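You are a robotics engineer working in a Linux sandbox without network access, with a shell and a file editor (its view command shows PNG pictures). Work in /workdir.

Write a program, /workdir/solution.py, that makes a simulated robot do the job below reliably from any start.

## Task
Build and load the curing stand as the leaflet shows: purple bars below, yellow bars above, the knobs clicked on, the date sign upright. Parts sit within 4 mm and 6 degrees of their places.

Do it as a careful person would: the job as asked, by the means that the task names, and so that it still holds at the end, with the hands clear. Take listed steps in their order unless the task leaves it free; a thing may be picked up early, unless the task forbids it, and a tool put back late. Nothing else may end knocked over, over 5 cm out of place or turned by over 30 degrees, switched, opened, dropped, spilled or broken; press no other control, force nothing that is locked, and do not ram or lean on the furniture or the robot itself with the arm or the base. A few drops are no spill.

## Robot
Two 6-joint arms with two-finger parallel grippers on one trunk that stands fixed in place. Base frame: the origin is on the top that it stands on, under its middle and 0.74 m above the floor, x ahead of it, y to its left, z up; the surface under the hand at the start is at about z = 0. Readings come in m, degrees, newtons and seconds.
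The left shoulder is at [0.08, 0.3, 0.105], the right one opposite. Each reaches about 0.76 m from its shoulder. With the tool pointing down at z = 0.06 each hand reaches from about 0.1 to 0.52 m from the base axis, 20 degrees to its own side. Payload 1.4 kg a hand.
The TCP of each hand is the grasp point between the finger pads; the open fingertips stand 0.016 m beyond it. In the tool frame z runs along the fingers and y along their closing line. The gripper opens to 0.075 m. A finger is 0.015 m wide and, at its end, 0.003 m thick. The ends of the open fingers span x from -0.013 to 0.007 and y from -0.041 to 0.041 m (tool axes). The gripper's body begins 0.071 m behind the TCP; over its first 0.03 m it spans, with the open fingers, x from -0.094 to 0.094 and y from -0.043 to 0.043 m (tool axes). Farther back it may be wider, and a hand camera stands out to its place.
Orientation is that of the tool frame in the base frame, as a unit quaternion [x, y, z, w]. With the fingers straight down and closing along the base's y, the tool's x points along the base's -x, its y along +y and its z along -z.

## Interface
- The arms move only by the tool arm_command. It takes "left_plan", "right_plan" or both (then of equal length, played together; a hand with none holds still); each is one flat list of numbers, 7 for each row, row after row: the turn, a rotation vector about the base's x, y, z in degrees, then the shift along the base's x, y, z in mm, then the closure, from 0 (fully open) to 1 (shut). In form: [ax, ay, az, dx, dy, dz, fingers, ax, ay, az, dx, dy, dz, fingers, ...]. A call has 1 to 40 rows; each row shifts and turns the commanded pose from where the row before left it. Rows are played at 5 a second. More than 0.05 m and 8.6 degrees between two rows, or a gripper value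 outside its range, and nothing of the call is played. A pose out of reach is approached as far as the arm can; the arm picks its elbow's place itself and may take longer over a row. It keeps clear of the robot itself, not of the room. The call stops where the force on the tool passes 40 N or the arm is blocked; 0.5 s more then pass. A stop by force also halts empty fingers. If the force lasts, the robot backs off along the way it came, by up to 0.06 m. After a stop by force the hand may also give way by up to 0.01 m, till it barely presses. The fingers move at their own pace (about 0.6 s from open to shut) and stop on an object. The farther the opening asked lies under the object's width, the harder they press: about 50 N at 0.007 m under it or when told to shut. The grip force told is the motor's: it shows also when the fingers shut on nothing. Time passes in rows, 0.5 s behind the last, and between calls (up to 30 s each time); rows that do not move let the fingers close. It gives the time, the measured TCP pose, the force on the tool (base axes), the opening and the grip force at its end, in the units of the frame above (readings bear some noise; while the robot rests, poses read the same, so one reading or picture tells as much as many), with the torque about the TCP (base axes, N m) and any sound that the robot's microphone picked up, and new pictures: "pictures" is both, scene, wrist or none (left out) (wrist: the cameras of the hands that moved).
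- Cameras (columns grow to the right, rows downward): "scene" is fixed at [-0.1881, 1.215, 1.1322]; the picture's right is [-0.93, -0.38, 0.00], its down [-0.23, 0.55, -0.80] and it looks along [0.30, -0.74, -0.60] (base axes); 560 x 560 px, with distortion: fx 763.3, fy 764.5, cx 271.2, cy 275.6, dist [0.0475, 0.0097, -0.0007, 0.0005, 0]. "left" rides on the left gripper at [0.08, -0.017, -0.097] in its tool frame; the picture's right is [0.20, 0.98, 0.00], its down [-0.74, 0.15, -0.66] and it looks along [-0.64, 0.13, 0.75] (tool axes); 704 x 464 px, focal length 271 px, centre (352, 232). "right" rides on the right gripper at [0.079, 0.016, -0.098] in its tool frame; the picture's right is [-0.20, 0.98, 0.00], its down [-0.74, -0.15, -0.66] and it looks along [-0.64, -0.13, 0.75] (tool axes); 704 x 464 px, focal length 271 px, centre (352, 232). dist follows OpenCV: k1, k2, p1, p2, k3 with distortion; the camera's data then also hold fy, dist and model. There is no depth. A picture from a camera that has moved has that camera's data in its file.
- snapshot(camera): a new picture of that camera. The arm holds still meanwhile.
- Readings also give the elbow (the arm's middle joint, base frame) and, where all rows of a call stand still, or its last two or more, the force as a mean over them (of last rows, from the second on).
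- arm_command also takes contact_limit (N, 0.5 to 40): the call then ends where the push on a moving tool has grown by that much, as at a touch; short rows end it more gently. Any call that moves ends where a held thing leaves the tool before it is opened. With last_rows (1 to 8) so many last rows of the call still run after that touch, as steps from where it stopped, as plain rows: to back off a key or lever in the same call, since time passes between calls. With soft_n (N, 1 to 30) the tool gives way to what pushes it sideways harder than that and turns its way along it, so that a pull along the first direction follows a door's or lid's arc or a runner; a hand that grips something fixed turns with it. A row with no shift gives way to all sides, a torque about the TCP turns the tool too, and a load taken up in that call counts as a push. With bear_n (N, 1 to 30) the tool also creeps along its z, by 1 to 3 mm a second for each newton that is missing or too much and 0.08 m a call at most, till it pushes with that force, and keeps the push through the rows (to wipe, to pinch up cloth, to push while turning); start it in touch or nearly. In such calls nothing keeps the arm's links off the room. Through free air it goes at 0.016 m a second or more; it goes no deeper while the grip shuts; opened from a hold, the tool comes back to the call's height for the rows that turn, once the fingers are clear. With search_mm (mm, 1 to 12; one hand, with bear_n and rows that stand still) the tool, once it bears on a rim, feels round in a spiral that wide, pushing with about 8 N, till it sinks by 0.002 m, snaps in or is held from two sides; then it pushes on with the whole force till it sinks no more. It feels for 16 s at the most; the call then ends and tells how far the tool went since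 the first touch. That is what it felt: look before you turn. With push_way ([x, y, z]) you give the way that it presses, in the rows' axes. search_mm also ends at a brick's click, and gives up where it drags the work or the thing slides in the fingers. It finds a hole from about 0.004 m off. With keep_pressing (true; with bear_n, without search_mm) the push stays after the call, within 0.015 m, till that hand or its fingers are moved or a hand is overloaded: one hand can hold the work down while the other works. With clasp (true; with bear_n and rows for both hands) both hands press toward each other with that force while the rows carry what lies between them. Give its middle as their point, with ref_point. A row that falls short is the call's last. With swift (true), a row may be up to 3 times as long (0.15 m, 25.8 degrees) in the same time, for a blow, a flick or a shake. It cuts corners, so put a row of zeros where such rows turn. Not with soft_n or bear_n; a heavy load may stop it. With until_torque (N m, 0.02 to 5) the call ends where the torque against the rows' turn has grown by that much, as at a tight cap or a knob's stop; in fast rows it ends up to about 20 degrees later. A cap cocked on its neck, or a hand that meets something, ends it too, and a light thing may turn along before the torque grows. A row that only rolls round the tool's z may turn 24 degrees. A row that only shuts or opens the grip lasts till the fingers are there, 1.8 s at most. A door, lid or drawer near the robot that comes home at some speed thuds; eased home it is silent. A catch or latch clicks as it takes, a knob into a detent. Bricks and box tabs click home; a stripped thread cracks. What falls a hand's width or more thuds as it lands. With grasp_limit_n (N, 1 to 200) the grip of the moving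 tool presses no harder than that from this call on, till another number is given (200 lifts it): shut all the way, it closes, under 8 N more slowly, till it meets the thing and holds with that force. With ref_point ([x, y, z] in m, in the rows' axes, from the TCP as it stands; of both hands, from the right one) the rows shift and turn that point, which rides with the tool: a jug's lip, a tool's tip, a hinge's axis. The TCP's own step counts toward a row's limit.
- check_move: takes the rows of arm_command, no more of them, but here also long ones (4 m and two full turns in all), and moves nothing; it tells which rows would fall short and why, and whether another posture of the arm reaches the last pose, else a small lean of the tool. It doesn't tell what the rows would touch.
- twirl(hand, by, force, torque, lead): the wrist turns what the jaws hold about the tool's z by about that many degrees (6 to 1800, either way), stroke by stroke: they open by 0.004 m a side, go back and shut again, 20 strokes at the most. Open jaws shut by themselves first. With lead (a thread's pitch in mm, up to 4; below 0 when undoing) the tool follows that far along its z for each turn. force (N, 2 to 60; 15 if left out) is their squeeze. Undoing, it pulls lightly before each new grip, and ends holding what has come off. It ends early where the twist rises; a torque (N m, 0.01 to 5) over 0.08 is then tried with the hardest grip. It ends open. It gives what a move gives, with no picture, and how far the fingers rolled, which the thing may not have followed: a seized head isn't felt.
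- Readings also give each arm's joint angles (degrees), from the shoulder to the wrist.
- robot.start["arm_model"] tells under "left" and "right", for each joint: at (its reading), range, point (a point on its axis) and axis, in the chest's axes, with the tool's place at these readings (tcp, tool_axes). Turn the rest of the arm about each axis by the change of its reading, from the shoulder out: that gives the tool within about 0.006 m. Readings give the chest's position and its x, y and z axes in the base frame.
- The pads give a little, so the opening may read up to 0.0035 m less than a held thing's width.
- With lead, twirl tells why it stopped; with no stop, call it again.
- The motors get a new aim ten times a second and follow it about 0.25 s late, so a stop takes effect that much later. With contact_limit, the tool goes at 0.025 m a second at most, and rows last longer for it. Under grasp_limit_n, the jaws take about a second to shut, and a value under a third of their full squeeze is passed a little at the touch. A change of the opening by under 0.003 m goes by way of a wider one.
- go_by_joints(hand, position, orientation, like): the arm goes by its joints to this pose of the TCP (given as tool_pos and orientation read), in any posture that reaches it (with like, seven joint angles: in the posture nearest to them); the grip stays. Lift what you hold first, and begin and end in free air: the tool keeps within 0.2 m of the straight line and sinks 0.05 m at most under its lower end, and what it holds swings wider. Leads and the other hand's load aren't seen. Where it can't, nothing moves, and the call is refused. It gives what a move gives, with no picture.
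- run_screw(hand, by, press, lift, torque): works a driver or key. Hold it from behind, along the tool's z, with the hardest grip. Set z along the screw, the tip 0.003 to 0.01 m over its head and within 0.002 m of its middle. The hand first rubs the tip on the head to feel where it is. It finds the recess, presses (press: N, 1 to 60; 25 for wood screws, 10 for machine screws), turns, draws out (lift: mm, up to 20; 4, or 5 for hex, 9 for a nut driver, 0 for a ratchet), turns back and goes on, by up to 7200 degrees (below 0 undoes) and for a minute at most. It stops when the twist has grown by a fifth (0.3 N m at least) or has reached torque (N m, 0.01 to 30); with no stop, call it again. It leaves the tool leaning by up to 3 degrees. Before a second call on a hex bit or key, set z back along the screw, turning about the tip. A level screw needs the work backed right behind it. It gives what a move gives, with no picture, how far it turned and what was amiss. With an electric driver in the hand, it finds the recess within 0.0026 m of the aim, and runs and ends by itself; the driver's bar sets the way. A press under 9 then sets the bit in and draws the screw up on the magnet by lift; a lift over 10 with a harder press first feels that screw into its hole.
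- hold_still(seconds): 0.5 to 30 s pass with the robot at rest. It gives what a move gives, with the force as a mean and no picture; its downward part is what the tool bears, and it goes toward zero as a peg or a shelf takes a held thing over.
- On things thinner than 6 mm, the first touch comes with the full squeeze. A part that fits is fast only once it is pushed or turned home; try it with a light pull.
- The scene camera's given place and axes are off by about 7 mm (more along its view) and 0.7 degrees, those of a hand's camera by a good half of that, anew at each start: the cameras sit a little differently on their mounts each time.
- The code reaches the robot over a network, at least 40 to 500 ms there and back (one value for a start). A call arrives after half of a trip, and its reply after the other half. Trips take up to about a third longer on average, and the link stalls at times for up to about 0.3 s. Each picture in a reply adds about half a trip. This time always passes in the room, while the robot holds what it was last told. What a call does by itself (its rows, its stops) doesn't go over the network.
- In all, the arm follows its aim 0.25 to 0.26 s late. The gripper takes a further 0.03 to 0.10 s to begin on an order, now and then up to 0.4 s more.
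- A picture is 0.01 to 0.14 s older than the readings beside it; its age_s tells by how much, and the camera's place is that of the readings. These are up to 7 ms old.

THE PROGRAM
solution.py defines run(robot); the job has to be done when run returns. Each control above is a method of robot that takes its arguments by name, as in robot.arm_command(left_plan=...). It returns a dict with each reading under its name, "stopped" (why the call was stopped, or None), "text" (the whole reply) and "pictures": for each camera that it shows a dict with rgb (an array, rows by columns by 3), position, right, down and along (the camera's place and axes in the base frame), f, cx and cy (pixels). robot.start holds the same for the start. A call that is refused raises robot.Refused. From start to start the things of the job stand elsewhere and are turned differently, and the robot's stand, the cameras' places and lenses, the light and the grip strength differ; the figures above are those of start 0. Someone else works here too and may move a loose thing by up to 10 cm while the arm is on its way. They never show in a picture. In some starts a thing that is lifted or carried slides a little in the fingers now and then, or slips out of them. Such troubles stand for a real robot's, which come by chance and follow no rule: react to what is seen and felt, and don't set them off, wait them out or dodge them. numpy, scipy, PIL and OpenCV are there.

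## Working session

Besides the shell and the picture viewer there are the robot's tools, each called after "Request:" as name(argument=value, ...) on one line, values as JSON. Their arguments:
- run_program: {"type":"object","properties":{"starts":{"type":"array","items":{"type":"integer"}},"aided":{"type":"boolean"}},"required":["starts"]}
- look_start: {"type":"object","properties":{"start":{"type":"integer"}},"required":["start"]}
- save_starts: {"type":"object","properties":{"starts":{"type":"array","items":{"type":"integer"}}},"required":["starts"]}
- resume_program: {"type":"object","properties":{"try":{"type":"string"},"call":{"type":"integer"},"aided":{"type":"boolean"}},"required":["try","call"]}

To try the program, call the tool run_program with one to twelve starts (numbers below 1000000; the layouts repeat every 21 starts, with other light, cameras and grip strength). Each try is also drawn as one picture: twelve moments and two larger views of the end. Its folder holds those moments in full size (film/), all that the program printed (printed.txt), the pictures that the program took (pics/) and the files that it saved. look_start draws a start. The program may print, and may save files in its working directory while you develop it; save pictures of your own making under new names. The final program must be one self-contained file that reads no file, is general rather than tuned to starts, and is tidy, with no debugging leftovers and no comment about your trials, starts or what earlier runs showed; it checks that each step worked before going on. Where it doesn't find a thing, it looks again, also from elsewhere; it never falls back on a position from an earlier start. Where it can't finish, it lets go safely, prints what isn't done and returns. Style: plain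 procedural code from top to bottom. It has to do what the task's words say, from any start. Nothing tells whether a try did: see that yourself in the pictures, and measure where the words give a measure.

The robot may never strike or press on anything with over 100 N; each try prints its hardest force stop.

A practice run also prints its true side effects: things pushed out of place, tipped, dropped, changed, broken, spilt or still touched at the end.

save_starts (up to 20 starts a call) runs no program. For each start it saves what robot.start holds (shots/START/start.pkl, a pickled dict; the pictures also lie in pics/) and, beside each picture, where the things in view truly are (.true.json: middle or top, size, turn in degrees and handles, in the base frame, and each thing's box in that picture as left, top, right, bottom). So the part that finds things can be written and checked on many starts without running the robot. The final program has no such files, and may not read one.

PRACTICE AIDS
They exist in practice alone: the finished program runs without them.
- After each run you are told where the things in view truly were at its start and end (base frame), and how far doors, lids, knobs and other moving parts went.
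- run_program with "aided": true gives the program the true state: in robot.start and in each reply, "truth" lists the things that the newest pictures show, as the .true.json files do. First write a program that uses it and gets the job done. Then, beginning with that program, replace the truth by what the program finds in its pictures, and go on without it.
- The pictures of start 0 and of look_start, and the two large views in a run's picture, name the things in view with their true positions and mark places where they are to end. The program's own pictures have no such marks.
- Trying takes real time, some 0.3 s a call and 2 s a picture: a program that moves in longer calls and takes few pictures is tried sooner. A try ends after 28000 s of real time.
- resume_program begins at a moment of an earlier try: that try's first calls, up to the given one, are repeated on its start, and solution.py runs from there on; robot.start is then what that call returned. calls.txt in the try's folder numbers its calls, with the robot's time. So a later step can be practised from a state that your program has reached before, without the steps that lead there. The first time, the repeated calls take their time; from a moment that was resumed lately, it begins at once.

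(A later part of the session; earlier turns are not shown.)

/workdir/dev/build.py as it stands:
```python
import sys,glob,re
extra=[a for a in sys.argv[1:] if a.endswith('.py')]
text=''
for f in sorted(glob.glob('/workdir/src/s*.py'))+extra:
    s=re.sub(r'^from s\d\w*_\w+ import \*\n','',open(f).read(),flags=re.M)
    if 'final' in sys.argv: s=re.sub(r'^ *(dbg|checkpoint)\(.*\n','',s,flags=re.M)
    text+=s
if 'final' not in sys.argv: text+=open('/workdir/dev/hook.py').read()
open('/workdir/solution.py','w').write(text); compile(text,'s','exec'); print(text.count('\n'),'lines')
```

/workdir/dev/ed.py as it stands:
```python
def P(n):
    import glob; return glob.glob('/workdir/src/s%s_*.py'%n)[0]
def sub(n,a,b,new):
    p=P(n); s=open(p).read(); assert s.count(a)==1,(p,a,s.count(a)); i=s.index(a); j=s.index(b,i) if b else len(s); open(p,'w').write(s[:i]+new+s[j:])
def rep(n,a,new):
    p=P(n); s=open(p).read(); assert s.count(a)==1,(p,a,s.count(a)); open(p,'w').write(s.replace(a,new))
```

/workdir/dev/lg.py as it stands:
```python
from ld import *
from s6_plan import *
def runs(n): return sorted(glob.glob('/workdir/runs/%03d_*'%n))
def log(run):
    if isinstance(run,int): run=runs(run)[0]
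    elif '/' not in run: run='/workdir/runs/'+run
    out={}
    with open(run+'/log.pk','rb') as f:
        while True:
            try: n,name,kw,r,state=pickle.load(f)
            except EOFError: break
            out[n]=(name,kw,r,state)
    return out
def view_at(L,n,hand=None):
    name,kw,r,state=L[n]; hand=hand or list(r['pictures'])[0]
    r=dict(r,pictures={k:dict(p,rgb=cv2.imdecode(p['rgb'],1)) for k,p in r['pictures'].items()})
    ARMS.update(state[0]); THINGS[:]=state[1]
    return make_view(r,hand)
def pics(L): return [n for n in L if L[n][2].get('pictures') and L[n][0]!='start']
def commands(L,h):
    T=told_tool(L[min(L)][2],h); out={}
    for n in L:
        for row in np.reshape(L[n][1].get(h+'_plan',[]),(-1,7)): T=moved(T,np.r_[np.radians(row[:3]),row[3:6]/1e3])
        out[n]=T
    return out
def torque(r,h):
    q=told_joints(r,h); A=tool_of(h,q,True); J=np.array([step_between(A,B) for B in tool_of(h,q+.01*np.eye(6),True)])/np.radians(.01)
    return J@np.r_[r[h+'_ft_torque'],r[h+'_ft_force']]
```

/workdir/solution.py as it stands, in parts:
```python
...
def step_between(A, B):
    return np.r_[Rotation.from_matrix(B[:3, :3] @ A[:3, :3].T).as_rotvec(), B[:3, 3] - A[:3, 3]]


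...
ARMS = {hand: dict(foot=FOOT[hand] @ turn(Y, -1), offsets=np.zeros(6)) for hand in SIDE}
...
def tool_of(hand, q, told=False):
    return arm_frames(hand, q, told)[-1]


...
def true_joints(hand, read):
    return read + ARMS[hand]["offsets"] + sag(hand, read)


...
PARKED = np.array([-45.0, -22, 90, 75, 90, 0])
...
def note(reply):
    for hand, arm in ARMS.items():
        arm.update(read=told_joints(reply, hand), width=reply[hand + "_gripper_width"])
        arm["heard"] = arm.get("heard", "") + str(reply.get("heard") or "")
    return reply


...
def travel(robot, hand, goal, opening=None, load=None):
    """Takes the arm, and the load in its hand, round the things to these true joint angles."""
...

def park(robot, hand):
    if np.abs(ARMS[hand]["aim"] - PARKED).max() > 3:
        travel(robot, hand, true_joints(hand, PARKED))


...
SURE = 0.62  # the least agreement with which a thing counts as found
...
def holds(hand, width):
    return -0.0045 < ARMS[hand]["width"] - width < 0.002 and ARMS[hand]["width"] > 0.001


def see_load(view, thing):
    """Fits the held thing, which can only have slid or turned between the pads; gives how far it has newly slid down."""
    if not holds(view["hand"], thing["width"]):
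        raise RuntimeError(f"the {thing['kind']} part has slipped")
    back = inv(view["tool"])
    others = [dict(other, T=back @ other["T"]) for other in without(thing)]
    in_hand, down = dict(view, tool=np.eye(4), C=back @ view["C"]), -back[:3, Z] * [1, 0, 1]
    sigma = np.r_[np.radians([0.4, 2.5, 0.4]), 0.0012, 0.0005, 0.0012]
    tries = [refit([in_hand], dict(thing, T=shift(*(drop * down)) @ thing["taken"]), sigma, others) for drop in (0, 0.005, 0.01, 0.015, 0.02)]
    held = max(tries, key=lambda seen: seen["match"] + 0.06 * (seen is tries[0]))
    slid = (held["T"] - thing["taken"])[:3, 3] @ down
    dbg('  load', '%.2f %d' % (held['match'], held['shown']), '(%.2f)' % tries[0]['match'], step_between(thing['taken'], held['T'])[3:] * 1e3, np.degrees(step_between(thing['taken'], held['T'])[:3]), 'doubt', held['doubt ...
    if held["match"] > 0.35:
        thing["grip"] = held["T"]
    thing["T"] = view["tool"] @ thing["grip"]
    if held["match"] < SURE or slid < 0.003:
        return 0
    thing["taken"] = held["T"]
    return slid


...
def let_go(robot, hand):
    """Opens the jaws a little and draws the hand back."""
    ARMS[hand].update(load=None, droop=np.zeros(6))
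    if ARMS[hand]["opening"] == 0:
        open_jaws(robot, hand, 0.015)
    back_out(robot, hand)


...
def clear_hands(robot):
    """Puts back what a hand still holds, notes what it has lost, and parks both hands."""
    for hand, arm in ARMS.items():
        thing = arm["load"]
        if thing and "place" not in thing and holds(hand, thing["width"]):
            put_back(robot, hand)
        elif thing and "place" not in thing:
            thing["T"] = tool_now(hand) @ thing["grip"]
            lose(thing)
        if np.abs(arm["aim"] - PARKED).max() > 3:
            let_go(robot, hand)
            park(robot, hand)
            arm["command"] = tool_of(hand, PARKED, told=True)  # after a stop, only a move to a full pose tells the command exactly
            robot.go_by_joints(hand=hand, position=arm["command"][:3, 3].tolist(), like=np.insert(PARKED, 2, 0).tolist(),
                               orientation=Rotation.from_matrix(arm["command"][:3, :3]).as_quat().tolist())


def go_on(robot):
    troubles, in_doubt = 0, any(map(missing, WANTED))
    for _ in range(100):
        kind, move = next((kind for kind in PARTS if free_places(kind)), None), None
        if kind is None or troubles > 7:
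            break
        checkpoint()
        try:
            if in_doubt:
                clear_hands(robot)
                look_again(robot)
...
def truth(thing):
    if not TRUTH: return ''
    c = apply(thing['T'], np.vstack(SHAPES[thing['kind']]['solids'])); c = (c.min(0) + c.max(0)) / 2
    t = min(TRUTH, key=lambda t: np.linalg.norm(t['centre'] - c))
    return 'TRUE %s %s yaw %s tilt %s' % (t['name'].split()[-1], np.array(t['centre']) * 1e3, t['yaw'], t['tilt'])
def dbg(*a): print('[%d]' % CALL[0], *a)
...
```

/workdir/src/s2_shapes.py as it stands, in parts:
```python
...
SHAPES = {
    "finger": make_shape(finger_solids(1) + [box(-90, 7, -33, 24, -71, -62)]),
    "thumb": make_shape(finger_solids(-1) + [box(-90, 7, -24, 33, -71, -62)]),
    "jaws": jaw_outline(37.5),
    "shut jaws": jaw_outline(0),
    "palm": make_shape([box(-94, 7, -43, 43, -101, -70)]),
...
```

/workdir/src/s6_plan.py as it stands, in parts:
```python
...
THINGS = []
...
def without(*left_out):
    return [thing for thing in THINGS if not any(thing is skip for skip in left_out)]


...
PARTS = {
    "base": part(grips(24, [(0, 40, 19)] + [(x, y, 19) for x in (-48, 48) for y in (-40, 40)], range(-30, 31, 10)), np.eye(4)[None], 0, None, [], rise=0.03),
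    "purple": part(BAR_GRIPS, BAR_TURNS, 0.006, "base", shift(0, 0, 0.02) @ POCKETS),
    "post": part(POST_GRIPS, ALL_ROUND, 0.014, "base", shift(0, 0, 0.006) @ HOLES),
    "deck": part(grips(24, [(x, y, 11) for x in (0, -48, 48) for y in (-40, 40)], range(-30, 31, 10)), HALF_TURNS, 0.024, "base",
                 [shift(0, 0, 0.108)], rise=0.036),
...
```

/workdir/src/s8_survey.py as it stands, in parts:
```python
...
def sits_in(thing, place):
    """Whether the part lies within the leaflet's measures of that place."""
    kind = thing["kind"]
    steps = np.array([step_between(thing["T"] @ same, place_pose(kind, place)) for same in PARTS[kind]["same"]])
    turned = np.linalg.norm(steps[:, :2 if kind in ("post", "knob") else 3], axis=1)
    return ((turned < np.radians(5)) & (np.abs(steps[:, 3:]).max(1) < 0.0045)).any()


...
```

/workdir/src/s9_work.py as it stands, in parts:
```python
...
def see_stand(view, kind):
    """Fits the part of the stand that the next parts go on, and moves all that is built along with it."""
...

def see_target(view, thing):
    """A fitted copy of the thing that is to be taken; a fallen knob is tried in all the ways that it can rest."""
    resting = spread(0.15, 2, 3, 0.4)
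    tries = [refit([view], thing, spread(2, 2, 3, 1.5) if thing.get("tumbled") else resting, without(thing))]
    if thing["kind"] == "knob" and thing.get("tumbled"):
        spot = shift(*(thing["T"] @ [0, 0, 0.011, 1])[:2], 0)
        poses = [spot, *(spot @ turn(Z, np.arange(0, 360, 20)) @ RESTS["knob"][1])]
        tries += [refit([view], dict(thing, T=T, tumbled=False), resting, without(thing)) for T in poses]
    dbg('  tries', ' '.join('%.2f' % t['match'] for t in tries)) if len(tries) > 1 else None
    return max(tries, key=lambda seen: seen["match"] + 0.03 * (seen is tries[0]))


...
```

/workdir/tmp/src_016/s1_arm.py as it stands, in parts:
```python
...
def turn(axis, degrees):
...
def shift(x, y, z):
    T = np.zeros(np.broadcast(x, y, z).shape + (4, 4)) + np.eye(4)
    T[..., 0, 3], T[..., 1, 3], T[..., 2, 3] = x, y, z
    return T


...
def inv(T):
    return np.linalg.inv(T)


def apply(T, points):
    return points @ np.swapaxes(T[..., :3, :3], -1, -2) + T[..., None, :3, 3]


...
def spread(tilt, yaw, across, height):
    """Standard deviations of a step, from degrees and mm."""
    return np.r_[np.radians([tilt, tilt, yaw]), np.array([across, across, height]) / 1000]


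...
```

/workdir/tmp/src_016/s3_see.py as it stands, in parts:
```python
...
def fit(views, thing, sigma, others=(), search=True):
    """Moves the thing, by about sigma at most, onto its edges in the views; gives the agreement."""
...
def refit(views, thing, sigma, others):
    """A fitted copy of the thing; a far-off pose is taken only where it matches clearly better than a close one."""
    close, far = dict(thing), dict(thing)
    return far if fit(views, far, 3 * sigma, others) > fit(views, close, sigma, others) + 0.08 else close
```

```bash
cd /workdir/dev; export OMP_NUM_THREADS=1 OPENBLAS_NUM_THREADS=1; cat > tmp_b.py <<'E'
from lg import *
import time
for run in runs(16)[int(sys.argv[1])::2]:
    L=log(run); last=None
    for n in pics(L):
        h=list(L[n][2]['pictures'])[0]; ld=L[n][3][0][h].get('load')
        if not ld or ld['kind'] in('knob','post') or 'place' in ld: continue
        if last is not None and np.array_equal(last,ld['taken']): continue
        last=ld['taken']
        view=view_at(L,n); thing=[t for t in THINGS if 'taken' in t and np.array_equal(t['taken'],ld['taken'])][0]
        if not -0.0045<view['width']-thing['width']<0.002: continue
        back = inv(view["tool"]); others = [dict(other, T=back @ other["T"]) for other in without(thing)]
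        in_hand, down = dict(view, tool=np.eye(4), C=back @ view["C"]), -back[:3, Z] * [1, 0, 1]
        sigma = np.r_[np.radians([0.4, 2.5, 0.4]), 0.0012, 0.0005, 0.0012]
        m0=refit([in_hand], dict(thing, T=thing["taken"]), sigma, others)['match']
        if m0>0.8: continue
        t0=time.time(); half=SHAPES[thing['kind']]['points'][:,0].max()
        xs=np.arange(-int(half/.008),int(half/.008)+1)*.008
        S=[refit([in_hand], dict(thing, T=thing["taken"]@shift(x,0,0)), sigma, others) for x in xs]
        b=max(S,key=lambda s:s['match'])
        print(run[-7:],n,thing['kind'],'%.2f -> %.2f %d'%(m0,b['match'],b['shown']),(inv(thing['taken'])@b['T'])[:3,3]*1e3,'%.1fs'%(time.time()-t0),flush=True)
E
(python tmp_b.py 0 > ../tmp/j0.txt 2>&1) & (python tmp_b.py 1 > ../tmp/j1.txt 2>&1); wait; cat ../tmp/j0.txt ../tmp/j1.txt
```

```text
start43 57 purple 0.78 -> 0.79 88 [-0.14 -0.35  0.77] 0.5s
start43 408 yellow 0.75 -> 0.80 102 [-1.01 -0.01 -6.01] 0.5s
start43 435 yellow 0.74 -> 0.90 99 [ 2.06 -1.99 -4.78] 0.5s
start43 469 yellow 0.75 -> 0.76 97 [ 1.75 -0.02  0.7 ] 0.5s
start48 126 purple 0.80 -> 0.80 89 [ 0.42 -0.03  0.1 ] 0.5s
start48 202 purple 0.75 -> 0.75 97 [-0.8  -0.05  1.52] 0.5s
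start48 217 purple 0.75 -> 0.75 101 [ 0.96  0.15 -2.28] 0.5s
start48 247 purple 0.80 -> 0.80 88 [0.09 0.26 0.98] 0.5s
start48 370 deck 0.70 -> 0.91 580 [31.47 -0.3  -0.02] 5.4s
start48 585 yellow 0.73 -> 0.74 96 [-1.18  0.01  0.66] 0.5s
start48 613 yellow 0.75 -> 0.75 96 [-1.1   0.15  0.78] 0.5s
start50 409 yellow 0.75 -> 0.76 92 [0.51 0.17 0.83] 0.4s
start50 560 yellow 0.76 -> 0.77 95 [ 0.28 -0.2   0.68] 0.5s
start53 58 purple 0.73 -> 0.73 81 [ 0.71 -0.03  1.02] 0.5s
start53 104 purple 0.76 -> 0.75 81 [ 0.08 -0.    0.81] 0.5s
start53 448 yellow 0.76 -> 0.76 94 [ 1.09  0.07 -0.19] 0.5s
start53 474 yellow 0.76 -> 0.76 95 [ 0.41 -0.02  0.82] 0.5s
start53 503 yellow 0.73 -> 0.74 93 [ 1.19 -0.06  0.27] 0.5s
start55 81 purple 0.75 -> 0.75 88 [ 0.36 -0.35  0.84] 0.5s
start55 107 purple 0.74 -> 0.75 96 [ 1.69 -0.27 -4.4 ] 0.5s
start55 113 purple 0.77 -> 0.77 100 [ 1.4  -0.02 -5.64] 0.5s
start47 60 purple 0.79 -> 0.79 96 [-0.23  0.45  1.08] 0.5s
start47 80 purple 0.79 -> 0.79 83 [-0.65  0.1  -5.3 ] 0.5s
start47 83 purple 0.80 -> 0.83 95 [ 0.18 -0.02 -5.59] 0.4s
start47 108 purple 0.78 -> 0.80 88 [-0.11  0.05  1.34] 0.5s
start47 132 purple 0.73 -> 0.73 97 [ 2.69  0.3  -5.51] 0.5s
start47 138 purple 0.75 -> 0.77 97 [ 0.22 -0.02 -0.26] 0.5s
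start47 442 yellow 0.73 -> 0.73 96 [-0.04  0.49  1.24] 0.5s
start47 471 yellow 0.74 -> 0.74 99 [-2.42  0.38 -2.15] 0.5s
start47 547 yellow 0.73 -> 0.73 98 [-0.36  0.46  0.77] 0.5s
start49 123 purple 0.78 -> 0.79 88 [ 0.49 -0.41  0.96] 0.5s
start49 223 purple 0.67 -> 0.67 90 [ 1.04 -0.21  0.49] 0.5s
start51 60 purple 0.72 -> 0.72 93 [ 1.51 -0.04  0.54] 0.5s
start51 110 purple 0.80 -> 0.79 82 [0.71 0.26 0.85] 0.5s
start51 659 yellow 0.66 -> 0.72 94 [1.75 0.24 0.99] 0.5s
start51 683 yellow 0.69 -> 0.72 97 [-0.25  0.59 -0.05] 0.5s
start51 710 yellow 0.79 -> 0.79 90 [ 0.04  0.19 -2.3 ] 0.5s
start54 60 purple 0.78 -> 0.78 88 [-0.82  0.27  1.24] 0.5s
start54 82 purple 0.80 -> 0.79 90 [-0.75  0.21  1.16] 0.5s
start54 108 purple 0.73 -> 0.73 95 [-0.64  0.07  1.02] 0.5s
start54 136 purple 0.74 -> 0.74 97 [-0.91 -0.01  0.41] 0.5s
start54 438 yellow 0.79 -> 0.79 88 [-0.2   0.19  0.65] 0.5s
start54 491 yellow 0.74 -> 0.75 96 [-0.15  0.1   0.61] 0.5s
```

```bash
cd /workdir/dev; export OMP_NUM_THREADS=1 OPENBLAS_NUM_THREADS=1; cat > tmp_b.py <<'E'
from lg import *
import s9_work as W, s8_survey as S, re
from s9_work import *
W.dbg=lambda *a:None; W.truth=lambda t:''
for run in runs(16)[int(sys.argv[1])::2]:
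    L=log(run)
    for line in open(run+'/printed.txt'):
        m=re.match(r'\[(\d+)\]   check .*TRUE (\w+) \[(.*?)\]',line)
        if not m or m[2] in('knob',): continue
        n=int(m[1]); view=view_at(L,n); c=np.array(m[3].split(),float)/1e3
        tp=view['tool'][:3,3]
        thing=min([t for t in THINGS if 'place' in t and t['kind']!='knob'],key=lambda t:np.linalg.norm(apply(t['T'],np.vstack(SHAPES[t['kind']]['solids'])).mean(0)-c)+(t['kind']=='deck')*(m[2]!='deck'))
        try: see_stand(view,"deck" if thing["kind"] == "deck" else PARTS[thing["kind"]]["anchor"])
        except RuntimeError: continue
        seen=refit([view], thing, spread(2, 1.5, 1.5, 1.5), without(thing))
        t=dict(thing); fit([view],t,spread(0.3,1,1,0.3),without(thing))
        out=[]
        for d in (shift(0,0,-.005),shift(0,0,-.003)@turn(X,7),shift(0,0,-.003)@turn(Y,5)):
            w=dict(thing,T=thing['T']@d); fit([view],w,spread(0.3,1,1,0.3),without(thing)); out.append(w['match']-seen['match'])
        print(run[-2:],n,thing['kind'],'%.2f %d'%(seen['match'],seen['shown']),'OK' if sits_in(seen,thing['place']) else 'ALARM','tight %+.2f'%(t['match']-seen['match']),'wrong',np.array(out),flush=True)
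E
(python tmp_b.py 0 > ../tmp/j0.txt 2>&1) & (python tmp_b.py 1 > ../tmp/j1.txt 2>&1); wait; cat ../tmp/j0.txt ../tmp/j1.txt | awk '{print}' > ../tmp/j2.txt; wc -l ../tmp/j2.txt; grep ALARM ../tmp/j2.txt; python - <<'E'
import re,numpy as np
R={}
for l in open('/workdir/tmp/j2.txt'):
    m=re.match(r'\d+ \d+ (\w+) ([\d.]+) (\d+) (\w+) tight (\S+) wrong \[(.*)\]',l)
    if m: R.setdefault(m[1],[]).append([float(m[2]),float(m[5])]+list(map(float,m[6].split())))
for k,v in R.items(): print(k,len(v)); print(np.percentile(v,[0,5,50,90,100],axis=0).round(2))
E
```

```text
138 ../tmp/j2.txt
50 508 yellow 0.62 95 ALARM tight -0.19 wrong [ 0.   -0.23  0.36]
purple 36
[[ 0.67 -0.03 -0.35 -0.68 -0.37]
 [ 0.8  -0.03 -0.32 -0.47 -0.3 ]
 [ 0.94  0.   -0.2  -0.41 -0.15]
 [ 0.96  0.01 -0.12 -0.32 -0.04]
 [ 0.97  0.02 -0.07 -0.3  -0.01]]
post 60
[[ 0.   -0.15 -0.2  -0.73 -0.67]
 [ 0.6  -0.02 -0.14 -0.68 -0.63]
 [ 0.92  0.   -0.07 -0.46 -0.5 ]
 [ 0.97  0.    0.01 -0.24 -0.05]
 [ 0.98  0.03  0.02  0.4   0.3 ]]
deck 9
[[ 0.89  0.   -0.44 -0.45 -0.42]
 [ 0.9   0.   -0.44 -0.43 -0.41]
 [ 0.93  0.   -0.39 -0.39 -0.32]
 [ 0.96  0.   -0.35 -0.31 -0.31]
 [ 0.96  0.   -0.34 -0.29 -0.31]]
yellow 28
[[ 0.4  -0.19 -0.36 -0.47 -0.37]
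 [ 0.48 -0.12 -0.32 -0.45 -0.33]
 [ 0.74  0.   -0.16 -0.34 -0.16]
 [ 0.96  0.   -0.01 -0.25 -0.01]
 [ 0.98  0.01  0.   -0.23  0.36]]
sign 5
[[ 0.7  -0.05 -0.4  -0.49 -0.31]
 [ 0.7  -0.05 -0.35 -0.48 -0.3 ]
 [ 0.78 -0.03 -0.07 -0.41 -0.17]
 [ 0.94 -0.   -0.04 -0.23 -0.07]
 [ 0.94  0.01 -0.02 -0.19 -0.01]]
```

```bash
cd /workdir/dev; export OMP_NUM_THREADS=1 OPENBLAS_NUM_THREADS=1; python - <<'E'
from ed import *
rep(7,'''def park(robot, hand):
    if np.abs(ARMS[hand]["aim"] - PARKED).max() > 3:
        travel(robot, hand, true_joints(hand, PARKED))
''','''def parked(hand):
    return np.abs(ARMS[hand]["aim"] - PARKED).max() < 3


def park(robot, hand):
    """Takes the arm out of the way. Stops shift the commanded pose unseen, so it is given in full there."""
    if not parked(hand):
        travel(robot, hand, true_joints(hand, PARKED))
        pose = ARMS[hand]["command"] = tool_of(hand, PARKED, told=True)
        note(robot.go_by_joints(hand=hand, position=pose[:3, 3].tolist(), like=np.insert(PARKED, 2, 0).tolist(),
                                orientation=Rotation.from_matrix(pose[:3, :3]).as_quat().tolist()))
''')
sub(9,'        if np.abs(arm["aim"] - PARKED).max() > 3:','\n\ndef go_on','''        if not parked(hand):
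            let_go(robot, hand)
            park(robot, hand)
''')
sub(9,'def see_load(','def see_target','''def fit_load(view, thing, others, down):
    """A fitted copy of the held thing. All is in the tool's frame, where it can only have slid or turned between the pads."""
    if thing["kind"] == "knob":  # too small and round to show a tilt, or a slide along the line of sight
        seen = dict(thing, T=thing["taken"])
        fit([view], seen, np.r_[np.radians([0.2, 0.2, 0.2]), 0.0012, 0.0005, 0.0003], others)
        return seen
    sigma = np.r_[np.radians([0.4, 2.5, 0.4]), 0.0012, 0.0005, 0.0012]
    tries = [refit([view], dict(thing, T=shift(*(drop * down)) @ thing["taken"]), sigma, others) for drop in np.arange(5) * 0.005]
    held = max(tries, key=lambda seen: seen["match"] + 0.06 * (seen is tries[0]))
    if held["match"] > 0.8:
        return held
    reach = SHAPES[thing["kind"]]["points"][:, X].max()  # it may have been pushed along just before the grip
    tries = [refit([view], dict(thing, T=thing["taken"] @ shift(x, 0, 0)), sigma, others) for x in np.arange(-reach, reach, 0.008)]
    return max([held] + tries, key=lambda seen: seen["match"] + 0.12 * (seen is held))


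def see_load(view, thing):
    """Notes how the held thing sits in the hand; gives how far it has newly slid down."""
    if not holds(view["hand"], thing["width"]):
        raise RuntimeError(f"the {thing['kind']} part has slipped")
    back = inv(view["tool"])
    others, down = [dict(other, T=back @ other["T"]) for other in without(thing)], -back[:3, Z] * [1, 0, 1]
    held = fit_load(dict(view, tool=np.eye(4), C=back @ view["C"]), thing, others, down)
    slid = (held["T"] - thing["taken"])[:3, 3] @ down
    dbg('  load', '%.2f %d' % (held['match'], held['shown']), step_between(thing['taken'], held['T'])[3:] * 1e3, np.degrees(step_between(thing['taken'], held['T'])[:3]), 'doubt', held['doubt'][3:] * 1e3, truth(dict(thing, T=view['tool'] @ held['T'])))
    if held["match"] > 0.35:
        thing["grip"] = held["T"]
    thing["T"] = view["tool"] @ thing["grip"]
    if held["match"] < SURE or slid < 0.003:
        return 0
    thing["taken"] = held["T"]
    return slid


''')
E
grep -n "parked" ../src/*.py; python build.py; python -m pyflakes ../solution.py 2>&1 | head
```

```text
../src/s2_shapes.py:103:    "parked arm": make_shape([box(-150, 60, -50, 50, 130, 400), box(-120, 330, -60, 60, 220, 520)], gap=20),
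../src/s6_plan.py:43:    parked = dict(kind="parked arm", T=FOOT[other] @ turn(Z, PARKED[0] * SENSE[other][0]))
../src/s6_plan.py:44:    return without(*left_out) + [parked]
../src/s7_move.py:140:def parked(hand):
../src/s7_move.py:146:    if not parked(hand):
../src/s9_work.py:277:        if not parked(hand):
1797 lines
python3.13: No module named pyflakes
```

```bash
cd /workdir/dev; sed -i 's/def parked(hand)/def is_parked(hand)/; s/not parked(hand)/not is_parked(hand)/' ../src/s7_move.py ../src/s9_work.py; cat > lint.py <<'E'
import symtable,builtins,ast,sys
src=open('/workdir/solution.py').read(); top=symtable.symtable(src,'s','exec')
defined={s.get_name() for s in top.get_symbols() if s.is_assigned() or s.is_imported() or s.is_namespace()}|set(dir(builtins))
used=set()
def walk(t):
    for s in t.get_symbols():
        if s.is_referenced() and (s.is_global() or t is top):
            used.add(s.get_name())
            if s.get_name() not in defined: print('undefined',t.get_name(),s.get_name())
        if t is not top and s.is_local() and not s.is_referenced() and not s.is_free() and s.get_name()!='_' and not any(s.get_name() in [x.get_name() for x in c.get_symbols()] for c in t.get_children()): print('unused local',t.get_name(),s.get_name())
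    for c in t.get_children(): walk(c)
walk(top)
print('unused globals',sorted(defined-used-set(dir(builtins))))
print('long lines',[(i+1,len(l)) for i,l in enumerate(src.split('\n')) if len(l)>140 and 'dbg(' not in l])
E
python build.py; python lint.py; free -m
```

```text
1797 lines
unused local genexpr .0
unused local box y0
unused local box y1
unused local box z0
unused local box z1
unused local lathe angles
unused local make_shape x
unused local make_shape y
unused local make_shape z
unused local make_shape r
unused local finger_solids side
unused local finger_solids apart
unused local slot_solids y
unused local genexpr .0
unused local genexpr .0
unused local without left_out
unused local genexpr .0
unused local densify hand
unused local grips width
unused local grips leans
unused local grips facing
unused local grips final
unused local grips release
unused local widest_opening tool
unused local widest_opening q
unused local rate_grips lift
unused local rate_grips mouth
unused local genexpr .0
unused local genexpr .0
unused local table_spots T
unused local plan_relay merged
unused local plan_relay onward
unused local rate_places loose
unused local genexpr .0
unused local room_for_sign anchors
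unused local room_for_sign stand
unused local room_for_sign gone
unused local room_for_sign slot
unused local plan_shift gain
unused local genexpr .0
unused local paced marks
unused local slide step
unused local genexpr .0
unused local raise_hands outward
unused local genexpr .0
unused local genexpr .0
unused local genexpr .0
unused local follow T
unused local sits_in place
unused local seated views
unused local genexpr .0
unused local genexpr .0
unused local genexpr .0
unused local genexpr .0
unused local fit_load down
unused local fit_load sigma
unused local genexpr .0
unused local genexpr .0
unused local _Logged __init__
unused local _Logged _put
unused local _Logged __getattr__
unused local genexpr .0
unused globals ['_os']
long lines [(674, 144), (923, 157), (1251, 141), (1288, 141), (1378, 141), (1380, 152), (1610, 145), (1784, 164), (1789, 157)]
               total        used        free      shared  buff/cache   available
Mem:            3984         375        2636          13        1207        3608
Swap:              0           0           0
```

```bash
cd /workdir/dev; sed -i '/unused local/d' lint.py; rm -rf ../tmp/src_018; cp -r ../src ../tmp/src_018
```

```text
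(no output)
```

Request:
run_program(starts=[64,74,76,70,66,73,77,78,79,82], aided=true)

```text
start 64: the program ran to its end; ended at 4349 s after 1151 calls; force stops 0; side effects: none; picture: runs/018_start64/film.png
truly, at the start (base frame, m): curing stand base middle [0.304, -0.123, 0.013], turned -93.0 degrees; slatted deck middle [0.455, -0.12, 0.009], turned -90.0 degrees; corner post middle [0.39, -0.352, 0.069], turned -92.0 degrees; corner post middle [0.388, -0.402, 0.069], turned -92.0 degrees; corner post middle [0.386, -0.452, 0.069], turned -92.0 degrees; corner post middle [0.385, -0.502, 0.069], turned -92.0 degrees; new lavender soap bar middle [0.102, 0.092, 0.03], turned 104.0 degrees; new lavender soap bar middle [0.24, 0.118, 0.03], turned -176.0 degrees; new lavender soap bar middle [0.4, 0.117, 0.03], turned 11.0 degrees; new lavender soap bar middle [0.371, 0.307, 0.03], turned 169.0 degrees; new calendula soap bar middle [0.18, -0.364, 0.03], turned -53.0 degrees; new calendula soap bar middle [0.11, -0.19, 0.03], turned 126.0 degrees; new calendula soap bar middle [0.593, -0.267, 0.03], turned -46.0 degrees; new calendula soap bar middle [0.121, -0.528, 0.03], turned 43.0 degrees; date sign middle [0.291, 0.196, 0.031], turned -83.0 degrees; post knob middle [0.18, -0.035, 0.011], turned -93.0 degrees
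truly, at the end (base frame, m): curing stand base middle [0.303, -0.123, 0.013], turned -93.0 degrees; slatted deck middle [0.317, -0.124, 0.117], turned -93.0 degrees; corner post middle [0.353, -0.247, 0.069], turned -72.0 degrees; corner post middle [0.282, 0.0, 0.069], turned -32.0 degrees; corner post middle [0.364, -0.003, 0.069], turned -32.0 degrees; corner post middle [0.271, -0.244, 0.069], turned -54.0 degrees; new lavender soap bar middle [0.315, -0.148, 0.05], turned -2.0 degrees; new lavender soap bar middle [0.314, -0.195, 0.05], turned 178.0 degrees; new lavender soap bar middle [0.317, -0.098, 0.05], turned -2.0 degrees; new lavender soap bar middle [0.32, -0.051, 0.05], turned 178.0 degrees; new calendula soap bar middle [0.314, -0.149, 0.15], turned -3.0 degrees; new calendula soap bar middle [0.321, -0.054, 0.15], turned -3.0 degrees; new calendula soap bar middle [0.317, -0.101, 0.15], turned -2.0 degrees; new calendula soap bar middle [0.314, -0.196, 0.15], turned 177.0 degrees; date sign middle [0.291, 0.196, 0.031], turned -83.0 degrees; post knob middle [0.353, -0.247, 0.132], turned -111.0 degrees
ll cap')
                   ^^^^^^^^^^^^^^^^^^^^^^^^^^
KeyError: 'call cap'

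                                                                                                                                                                                                                                                                                                                                                                                                                                                                                                                                                                                                                                                                                                                                                                                                                                                                                                                                                                                                                                                                                                                                                                                                                                                                                                                                                                                                                                                                                                                                                                                                                                                                                                                                                                                                                                                                                                                                                                                                                                                                                                                                                                                                                                                                                                                                                                                                                                                                                                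real 5839 s, cpu 410 s

start 74: the program ran to its end; ended at 2667 s after 804 calls; force stops 0; side effects: none; picture: runs/018_start74/film.png
truly, at the start (base frame, m): curing stand base middle [0.211, 0.331, 0.013], turned -96.0 degrees; slatted deck middle [0.398, 0.306, 0.009], turned -91.0 degrees; corner post middle [0.362, 0.096, 0.069], turned -104.0 degrees; corner post middle [0.337, -0.001, 0.069], turned -104.0 degrees; corner post middle [0.324, -0.049, 0.069], turned -104.0 degrees; new lavender soap bar middle [0.138, 0.568, 0.03], turned -167.0 degrees; new lavender soap bar middle [0.242, 0.591, 0.03], turned -57.0 degrees; new lavender soap bar middle [-0.013, 0.522, 0.03], turned -80.0 degrees; new lavender soap bar middle [0.339, 0.562, 0.03], turned -99.0 degrees; new calendula soap bar middle [0.188, -0.076, 0.03], turned -21.0 degrees; new calendula soap bar middle [0.108, 0.085, 0.03], turned -27.0 degrees; new calendula soap bar middle [0.131, 0.003, 0.03], turned 14.0 degrees; new calendula soap bar middle [0.574, 0.139, 0.03], turned -121.0 degrees; date sign middle [0.28, 0.708, 0.031], turned -82.0 degrees; post knob middle [0.415, 0.526, 0.011], turned 123.0 degrees; post knob middle [0.386, 0.641, 0.011], turned -171.0 degrees
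truly, at the end (base frame, m): curing stand base middle [0.23, 0.37, 0.013], turned -104.0 degrees; slatted deck middle [0.246, 0.367, 0.117], turned 76.0 degrees; corner post middle [0.315, 0.475, 0.069], turned -47.0 degrees; corner post middle [0.235, 0.495, 0.069], turned -46.0 degrees; corner post middle [0.175, 0.258, 0.069], turned -43.0 degrees; new lavender soap bar middle [0.236, 0.343, 0.05], turned 166.0 degrees; new lavender soap bar middle [0.248, 0.389, 0.05], turned 166.0 degrees; new lavender soap bar middle [0.26, 0.436, 0.05], turned 166.0 degrees; new lavender soap bar middle [0.225, 0.297, 0.05], turned 166.0 degrees; new calendula soap bar middle [0.24, 0.345, 0.15], turned -14.0 degrees; new calendula soap bar middle [0.252, 0.391, 0.15], turned -14.0 degrees; new calendula soap bar middle [0.227, 0.298, 0.15], turned 166.0 degrees; new calendula soap bar middle [0.263, 0.437, 0.15], turned 166.0 degrees; date sign middle [0.171, 0.377, 0.037], turned -104.0 degrees; post knob middle [0.254, 0.239, 0.132], turned 77.0 degrees; post knob middle [0.235, 0.495, 0.132], turned -159.0 degrees
TRUE sign [171. 377.  37.] yaw -104.0 tilt 15
The stand is built and loaded.
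                                                                                                                                                                                                                                                                                                                                                                                                                                                                                                                                                                                                                                                                                                                                                                                                                                                                                                                                                                                                                                                                                                                                                                                                                                                                                                                                                                                                                                                                                                                                                                                                                                                                                                                                                                                                                                                                                                                                                                                                                                                                                                                                                                                                                                                                                                                                                                                                                                                                                                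real 4316 s, cpu 244 s

start 76: the program ran to its end; ended at 1939 s after 572 calls; force stops 0; side effects: none; picture: runs/018_start76/film.png
truly, at the start (base frame, m): curing stand base middle [0.313, -0.033, 0.013], turned 90.0 degrees; slatted deck middle [0.455, -0.12, 0.009], turned -90.0 degrees; corner post middle [0.4, -0.31, 0.069], turned -90.0 degrees; corner post middle [0.4, -0.36, 0.069], turned -90.0 degrees; corner post middle [0.4, -0.41, 0.069], turned -90.0 degrees; corner post middle [0.4, -0.46, 0.069], turned -90.0 degrees; new lavender soap bar middle [0.36, 0.296, 0.03], turned -165.0 degrees; new lavender soap bar middle [0.464, 0.126, 0.03], turned 82.0 degrees; new lavender soap bar middle [0.145, 0.08, 0.03], turned 93.0 degrees; new lavender soap bar middle [0.203, 0.231, 0.03], turned -23.0 degrees; new calendula soap bar middle [0.303, -0.515, 0.03], turned 134.0 degrees; new calendula soap bar middle [0.274, -0.333, 0.03], turned -55.0 degrees; new calendula soap bar middle [0.559, -0.233, 0.03], turned 67.0 degrees; new calendula soap bar middle [0.156, -0.418, 0.03], turned 86.0 degrees; date sign middle [0.4, 0.185, 0.031], turned -83.0 degrees; post knob middle [0.097, 0.165, 0.011], turned 166.0 degrees
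truly, at the end (base frame, m): curing stand base middle [0.313, -0.033, 0.013], turned 90.0 degrees; slatted deck middle [0.299, -0.033, 0.117], turned -91.0 degrees; corner post middle [0.339, -0.155, 0.069], turned -50.0 degrees; corner post middle [0.257, -0.155, 0.069], turned -50.0 degrees; corner post middle [0.259, 0.09, 0.069], turned -11.0 degrees; corner post middle [0.341, 0.089, 0.069], turned -11.0 degrees; new lavender soap bar middle [0.298, 0.039, 0.05], turned 179.0 degrees; new lavender soap bar middle [0.297, -0.009, 0.05], turned 180.0 degrees; new lavender soap bar middle [0.298, -0.055, 0.05], turned 179.0 degrees; new lavender soap bar middle [0.297, -0.103, 0.05], turned 180.0 degrees; new calendula soap bar middle [0.298, -0.105, 0.15], turned 179.0 degrees; new calendula soap bar middle [0.297, -0.008, 0.15], turned -1.0 degrees; new calendula soap bar middle [0.301, 0.039, 0.15], turned -1.0 degrees; new calendula soap bar middle [0.298, -0.056, 0.15], turned 179.0 degrees; date sign middle [0.372, -0.034, 0.031], turned -90.0 degrees; post knob middle [0.341, 0.089, 0.132], turned 126.0 degrees
] TRUE sign [372. -34.  31.] yaw -90.0 tilt 0
The stand is built and loaded.
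                                                                                                                                                                                                                                                                                                                                                                                                                                                                                                                                                                                                                                                                                                                                                                                                                                                                                                                                                                                                                                                                                                                                                                                                                                                                                                                                                                                                                                                                                                                                                                                                                                                                                                                                                                                                                                                                                                                                                                                                                                                                                                                                                                                                                                                                                                                                                                                                                                                                                                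real 3403 s, cpu 149 s

start 70: the program ran to its end; ended at 1805 s after 562 calls; force stops 0; side effects: none; picture: runs/018_start70/film.png
truly, at the start (base frame, m): curing stand base middle [0.312, -0.078, 0.013], turned -90.0 degrees; slatted deck middle [0.455, -0.07, 0.009], turned -90.0 degrees; corner post middle [0.411, -0.282, 0.069], turned -97.0 degrees; corner post middle [0.405, -0.331, 0.069], turned -97.0 degrees; corner post middle [0.398, -0.381, 0.069], turned -97.0 degrees; corner post middle [0.392, -0.43, 0.069], turned -97.0 degrees; new lavender soap bar middle [0.176, 0.018, 0.03], turned 1.0 degrees; new lavender soap bar middle [0.29, 0.161, 0.03], turned 9.0 degrees; new lavender soap bar middle [0.08, 0.005, 0.03], turned -98.0 degrees; new lavender soap bar middle [0.211, 0.39, 0.03], turned 68.0 degrees; new calendula soap bar middle [0.301, -0.357, 0.03], turned 78.0 degrees; new calendula soap bar middle [0.23, -0.303, 0.03], turned -64.0 degrees; new calendula soap bar middle [0.218, -0.474, 0.03], turned -3.0 degrees; new calendula soap bar middle [0.512, -0.368, 0.03], turned 174.0 degrees; date sign middle [0.407, 0.214, 0.031], turned -109.0 degrees; post knob middle [0.493, 0.242, 0.011], turned -76.0 degrees
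truly, at the end (base frame, m): curing stand base middle [0.311, -0.078, 0.013], turned -91.0 degrees; slatted deck middle [0.326, -0.079, 0.117], turned -91.0 degrees; corner post middle [0.284, -0.2, 0.069], turned -111.0 degrees; corner post middle [0.286, 0.044, 0.069], turned -30.0 degrees; corner post middle [0.366, -0.2, 0.069], turned -32.0 degrees; new lavender soap bar middle [0.325, -0.15, 0.05], turned 0.0 degrees; new lavender soap bar middle [0.328, -0.006, 0.05], turned -1.0 degrees; new lavender soap bar middle [0.325, -0.103, 0.05], turned -1.0 degrees; new lavender soap bar middle [0.324, -0.053, 0.05], turned -1.0 degrees; new calendula soap bar middle [0.325, -0.102, 0.15], turned 0.0 degrees; new calendula soap bar middle [0.327, -0.007, 0.15], turned -1.0 degrees; new calendula soap bar middle [0.325, -0.055, 0.15], turned -1.0 degrees; new calendula soap bar middle [0.325, -0.15, 0.15], turned 179.0 degrees; date sign middle [0.252, -0.077, 0.031], turned 89.0 degrees; post knob middle [0.284, -0.2, 0.132], turned -128.0 degrees; post knob middle [0.366, -0.2, 0.132], turned 27.0 degrees
1] TRUE sign [252. -77.  31.] yaw 89.0 tilt 0
The stand is built and loaded.
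                                                                                                                                                                                                                                                                                                                                                                                                                                                                                                                                                                                                                                                                                                                                                                                                                                                                                                                                                                                                                                                                                                                                                                                                                                                                                                                                                                                                                                                                                                                                                                                                                                                                                                                                                                                                                                                                                                                                                                                                                                                                                                                                                                                                                                                                                                                                                                                                                                                                                                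real 3373 s, cpu 163 s

start 66: the program ran to its end; ended at 2412 s after 724 calls; force stops 0; side effects: none; picture: runs/018_start66/film.png
truly, at the start (base frame, m): curing stand base middle [0.169, 0.027, 0.013], turned -102.0 degrees; slatted deck middle [0.455, 0.03, 0.009], turned -90.0 degrees; corner post middle [0.394, -0.154, 0.069], turned -93.0 degrees; corner post middle [0.391, -0.204, 0.069], turned -93.0 degrees; corner post middle [0.388, -0.254, 0.069], turned -93.0 degrees; corner post middle [0.385, -0.304, 0.069], turned -93.0 degrees; new lavender soap bar middle [0.319, 0.217, 0.03], turned 8.0 degrees; new lavender soap bar middle [0.319, 0.293, 0.03], turned 50.0 degrees; new lavender soap bar middle [0.329, 0.09, 0.03], turned 109.0 degrees; new lavender soap bar middle [0.186, 0.366, 0.03], turned -10.0 degrees; new calendula soap bar middle [0.582, -0.138, 0.03], turned 150.0 degrees; new calendula soap bar middle [0.348, -0.065, 0.03], turned 72.0 degrees; new calendula soap bar middle [0.256, -0.238, 0.03], turned -27.0 degrees; new calendula soap bar middle [0.28, -0.159, 0.03], turned 4.0 degrees; date sign middle [0.317, 0.418, 0.031], turned -107.0 degrees; post knob middle [0.591, 0.004, 0.011], turned 113.0 degrees
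truly, at the end (base frame, m): curing stand base middle [0.169, 0.028, 0.013], turned -102.0 degrees; slatted deck middle [0.183, 0.025, 0.117], turned -101.0 degrees; corner post middle [0.248, 0.136, 0.069], turned -82.0 degrees; corner post middle [0.167, 0.153, 0.069], turned -42.0 degrees; corner post middle [0.119, -0.087, 0.069], turned -22.0 degrees; new lavender soap bar middle [0.197, 0.094, 0.05], turned -12.0 degrees; new lavender soap bar middle [0.178, 0.003, 0.05], turned -12.0 degrees; new lavender soap bar middle [0.188, 0.047, 0.05], turned 168.0 degrees; new lavender soap bar middle [0.169, -0.044, 0.05], turned -11.0 degrees; new calendula soap bar middle [0.188, 0.049, 0.15], turned -11.0 degrees; new calendula soap bar middle [0.197, 0.095, 0.15], turned 169.0 degrees; new calendula soap bar middle [0.168, -0.044, 0.15], turned -11.0 degrees; new calendula soap bar middle [0.178, 0.001, 0.15], turned -11.0 degrees; date sign middle [0.108, 0.052, 0.043], turned 77.0 degrees; post knob middle [0.119, -0.087, 0.132], turned 154.0 degrees; post knob middle [0.199, -0.103, 0.132], turned -98.0 degrees
9] TRUE sign [108.  52.  43.] yaw 77.0 tilt 0
The stand is built and loaded.
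                                                                                                                                                                                                                                                                                                                                                                                                                                                                                                                                                                                                                                                                                                                                                                                                                                                                                                                                                                                                                                                                                                                                                                                                                                                                                                                                                                                                                                                                                                                                                                                                                                                                                                                                                                                                                                                                                                                                                                                                                                                                                                                                                                                                                                                                                                                                                                                                                                                                                                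real 3843 s, cpu 280 s

start 73: the program ran to its end; ended at 1725 s after 534 calls; force stops 0; side effects: none; picture: runs/018_start73/film.png
truly, at the start (base frame, m): curing stand base middle [0.274, 0.178, 0.013], turned -96.0 degrees; slatted deck middle [0.455, 0.18, 0.009], turned -90.0 degrees; corner post middle [0.422, -0.02, 0.069], turned -93.0 degrees; corner post middle [0.42, -0.07, 0.069], turned -93.0 degrees; corner post middle [0.417, -0.12, 0.069], turned -93.0 degrees; corner post middle [0.415, -0.17, 0.069], turned -93.0 degrees; new lavender soap bar middle [0.326, 0.358, 0.03], turned 4.0 degrees; new lavender soap bar middle [0.27, 0.455, 0.03], turned -93.0 degrees; new lavender soap bar middle [0.342, 0.59, 0.03], turned -3.0 degrees; new lavender soap bar middle [0.149, 0.525, 0.03], turned 83.0 degrees; new calendula soap bar middle [0.066, -0.142, 0.03], turned -139.0 degrees; new calendula soap bar middle [0.289, -0.101, 0.03], turned 8.0 degrees; new calendula soap bar middle [0.124, 0.001, 0.03], turned -2.0 degrees; date sign middle [0.367, 0.489, 0.031], turned -69.0 degrees; post knob middle [0.206, 0.358, 0.011], turned 149.0 degrees; post knob middle [0.425, 0.385, 0.011], turned 54.0 degrees
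truly, at the end (base frame, m): curing stand base middle [0.273, 0.178, 0.013], turned -96.0 degrees; slatted deck middle [0.288, 0.177, 0.117], turned 84.0 degrees; corner post middle [0.341, 0.293, 0.069], turned -75.0 degrees; corner post middle [0.26, 0.302, 0.069], turned -35.0 degrees; corner post middle [0.235, 0.06, 0.069], turned -37.0 degrees; new lavender soap bar middle [0.295, 0.248, 0.05], turned -6.0 degrees; new lavender soap bar middle [0.289, 0.201, 0.05], turned 174.0 degrees; new lavender soap bar middle [0.283, 0.154, 0.05], turned -6.0 degrees; new lavender soap bar middle [0.281, 0.104, 0.05], turned -6.0 degrees; new calendula soap bar middle [0.281, 0.105, 0.15], turned -6.0 degrees; new calendula soap bar middle [0.287, 0.152, 0.15], turned -6.0 degrees; new calendula soap bar middle [0.29, 0.201, 0.15], turned 174.0 degrees; new calendula soap bar middle [0.297, 0.249, 0.15], turned -6.0 degrees; date sign middle [0.215, 0.184, 0.031], turned -96.0 degrees; post knob middle [0.341, 0.293, 0.132], turned -8.0 degrees; post knob middle [0.235, 0.06, 0.132], turned -114.0 degrees
] TRUE sign [215. 184.  31.] yaw -96.0 tilt 0
The stand is built and loaded.
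                                                                                                                                                                                                                                                                                                                                                                                                                                                                                                                                                                                                                                                                                                                                                                                                                                                                                                                                                                                                                                                                                                                                                                                                                                                                                                                                                                                                                                                                                                                                                                                                                                                                                                                                                                                                                                                                                                                                                                                                                                                                                                                                                                                                                                                                                                                                                                                                                                                                                                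real 3268 s, cpu 159 s

start 77: the program ran to its end; ended at 2282 s after 666 calls; force stops 0; side effects: none; picture: runs/018_start77/film.png
truly, at the start (base frame, m): curing stand base middle [0.304, -0.003, 0.013], turned -92.0 degrees; slatted deck middle [0.452, -0.009, 0.009], turned -90.0 degrees; corner post middle [0.324, -0.19, 0.069], turned -87.0 degrees; corner post middle [0.327, -0.24, 0.069], turned -87.0 degrees; corner post middle [0.33, -0.29, 0.069], turned -87.0 degrees; corner post middle [0.333, -0.339, 0.069], turned -87.0 degrees; new lavender soap bar middle [0.256, 0.434, 0.03], turned 20.0 degrees; new lavender soap bar middle [0.426, 0.408, 0.03], turned 159.0 degrees; new lavender soap bar middle [0.17, 0.195, 0.03], turned -82.0 degrees; new lavender soap bar middle [0.168, 0.304, 0.03], turned -86.0 degrees; new calendula soap bar middle [0.13, -0.206, 0.03], turned 106.0 degrees; new calendula soap bar middle [0.148, 0.005, 0.03], turned 78.0 degrees; new calendula soap bar middle [0.212, -0.329, 0.03], turned -152.0 degrees; new calendula soap bar middle [0.51, -0.291, 0.03], turned 70.0 degrees; date sign middle [0.291, 0.344, 0.031], turned -67.0 degrees; post knob middle [0.463, 0.171, 0.011], turned 79.0 degrees
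truly, at the end (base frame, m): curing stand base middle [0.303, -0.003, 0.013], turned -92.0 degrees; slatted deck middle [0.317, -0.003, 0.117], turned -92.0 degrees; corner post middle [0.354, -0.127, 0.069], turned -113.0 degrees; corner post middle [0.272, -0.124, 0.069], turned -72.0 degrees; new lavender soap bar middle [0.319, 0.069, 0.05], turned -2.0 degrees; new lavender soap bar middle [0.317, -0.026, 0.05], turned 178.0 degrees; new lavender soap bar middle [0.319, 0.021, 0.05], turned -1.0 degrees; new lavender soap bar middle [0.316, -0.076, 0.05], turned 178.0 degrees; new calendula soap bar middle [0.312, 0.022, 0.153], turned 177.0 degrees; new calendula soap bar middle [0.319, 0.069, 0.15], turned 178.0 degrees; new calendula soap bar middle [0.317, -0.028, 0.15], turned 178.0 degrees; new calendula soap bar middle [0.315, -0.076, 0.15], turned -2.0 degrees; date sign middle [0.244, -0.002, 0.031], turned 88.0 degrees; post knob middle [0.272, -0.124, 0.132], turned 45.0 degrees; post knob middle [0.354, -0.127, 0.132], turned -166.0 degrees; end board middle [0.3, -0.48, 0.025], turned 180.0 degrees
7] TRUE sign [244.  -2.  31.] yaw 88.0 tilt 0
The stand is built and loaded.
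                                                                                                                                                                                                                                                                                                                                                                                                                                                                                                                                                                                                                                                                                                                                                                                                                                                                                                                                                                                                                                                                                                                                                                                                                                                                                                                                                                                                                                                                                                                                                                                                                                                                                                                                                                                                                                                                                                                                                                                                                                                                                                                                                                                                                                                                                                                                                                                                                                                                                                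real 3658 s, cpu 224 s

start 78: the program ran to its end; ended at 1796 s after 575 calls; force stops 0; side effects: none; picture: runs/018_start78/film.png
truly, at the start (base frame, m): curing stand base middle [0.278, -0.21, 0.013], turned -84.0 degrees; slatted deck middle [0.454, -0.18, 0.009], turned -91.0 degrees; corner post middle [0.398, -0.409, 0.069], turned -89.0 degrees; corner post middle [0.399, -0.459, 0.069], turned -89.0 degrees; corner post middle [0.4, -0.509, 0.069], turned -89.0 degrees; corner post middle [0.401, -0.559, 0.069], turned -89.0 degrees; new lavender soap bar middle [0.274, -0.021, 0.03], turned 0.0 degrees; new lavender soap bar middle [0.273, 0.022, 0.03], turned 0.0 degrees; new lavender soap bar middle [0.236, 0.124, 0.03], turned -140.0 degrees; new lavender soap bar middle [0.378, 0.213, 0.03], turned 3.0 degrees; new calendula soap bar middle [0.155, -0.433, 0.03], turned 120.0 degrees; new calendula soap bar middle [0.508, -0.463, 0.03], turned 35.0 degrees; new calendula soap bar middle [0.254, -0.473, 0.03], turned -168.0 degrees; new calendula soap bar middle [0.167, -0.547, 0.03], turned 28.0 degrees; date sign middle [0.358, 0.106, 0.031], turned -93.0 degrees; post knob middle [0.443, 0.088, 0.011], turned 109.0 degrees
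truly, at the end (base frame, m): curing stand base middle [0.278, -0.21, 0.013], turned -84.0 degrees; slatted deck middle [0.292, -0.208, 0.117], turned 96.0 degrees; corner post middle [0.32, -0.083, 0.069], turned -43.0 degrees; corner post middle [0.347, -0.325, 0.069], turned -83.0 degrees; corner post middle [0.265, -0.334, 0.069], turned -83.0 degrees; corner post middle [0.238, -0.092, 0.069], turned -23.0 degrees; new lavender soap bar middle [0.289, -0.185, 0.05], turned 6.0 degrees; new lavender soap bar middle [0.295, -0.232, 0.05], turned 6.0 degrees; new lavender soap bar middle [0.299, -0.28, 0.05], turned -174.0 degrees; new lavender soap bar middle [0.282, -0.137, 0.05], turned 6.0 degrees; new calendula soap bar middle [0.284, -0.138, 0.15], turned -174.0 degrees; new calendula soap bar middle [0.3, -0.28, 0.15], turned 6.0 degrees; new calendula soap bar middle [0.288, -0.186, 0.15], turned -174.0 degrees; new calendula soap bar middle [0.294, -0.231, 0.15], turned -174.0 degrees; date sign middle [0.219, -0.217, 0.031], turned -84.0 degrees; post knob middle [0.32, -0.083, 0.132], turned 85.0 degrees
RUE sign [ 219. -217.   31.] yaw -84.0 tilt 0
The stand is built and loaded.
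                                                                                                                                                                                                                                                                                                                                                                                                                                                                                                                                                                                                                                                                                                                                                                                                                                                                                                                                                                                                                                                                                                                                                                                                                                                                                                                                                                                                                                                                                                                                                                                                                                                                                                                                                                                                                                                                                                                                                                                                                                                                                                                                                                                                                                                                                                                                                                                                                                                                                                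real 3262 s, cpu 182 s

start 79: the program ran to its end; ended at 1999 s after 494 calls; force stops 0; side effects: none; picture: runs/018_start79/film.png
truly, at the start (base frame, m): curing stand base middle [0.307, 0.086, 0.013], turned -91.0 degrees; slatted deck middle [0.456, 0.069, 0.009], turned -87.0 degrees; corner post middle [0.393, -0.132, 0.069], turned -97.0 degrees; corner post middle [0.387, -0.182, 0.069], turned -97.0 degrees; corner post middle [0.382, -0.231, 0.069], turned -97.0 degrees; corner post middle [0.376, -0.281, 0.069], turned -97.0 degrees; new lavender soap bar middle [0.139, 0.157, 0.03], turned -62.0 degrees; new lavender soap bar middle [0.267, 0.282, 0.03], turned -5.0 degrees; new lavender soap bar middle [0.459, 0.475, 0.03], turned -105.0 degrees; new lavender soap bar middle [0.147, 0.449, 0.03], turned 28.0 degrees; new calendula soap bar middle [0.272, -0.153, 0.03], turned -11.0 degrees; new calendula soap bar middle [0.12, -0.026, 0.03], turned -31.0 degrees; new calendula soap bar middle [0.552, -0.239, 0.03], turned 4.0 degrees; new calendula soap bar middle [0.166, -0.251, 0.03], turned 118.0 degrees; date sign middle [0.341, 0.378, 0.031], turned -54.0 degrees; post knob middle [0.463, 0.258, 0.011], turned 118.0 degrees
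truly, at the end (base frame, m): curing stand base middle [0.307, 0.086, 0.013], turned -91.0 degrees; slatted deck middle [0.456, 0.069, 0.009], turned -87.0 degrees; corner post middle [0.393, -0.132, 0.069], turned -97.0 degrees; corner post middle [0.387, -0.182, 0.069], turned -97.0 degrees; corner post middle [0.382, -0.231, 0.069], turned -97.0 degrees; corner post middle [0.376, -0.281, 0.069], turned -97.0 degrees; new lavender soap bar middle [0.32, 0.111, 0.05], turned -1.0 degrees; new lavender soap bar middle [0.321, 0.158, 0.05], turned -2.0 degrees; new lavender soap bar middle [0.501, 0.45, 0.013], turned -90.0 degrees; new lavender soap bar middle [0.321, 0.062, 0.05], turned -1.0 degrees; new calendula soap bar middle [0.272, -0.153, 0.03], turned -11.0 degrees; new calendula soap bar middle [0.12, -0.026, 0.03], turned -31.0 degrees; new calendula soap bar middle [0.552, -0.239, 0.03], turned 4.0 degrees; new calendula soap bar middle [0.166, -0.251, 0.03], turned 118.0 degrees; date sign middle [0.341, 0.378, 0.031], turned -54.0 degrees; post knob middle [0.463, 0.258, 0.011], turned 118.0 degrees
art
Not done: 1 x purple, 4 x post, 1 x deck, 4 x knob, 4 x yellow, 1 x sign
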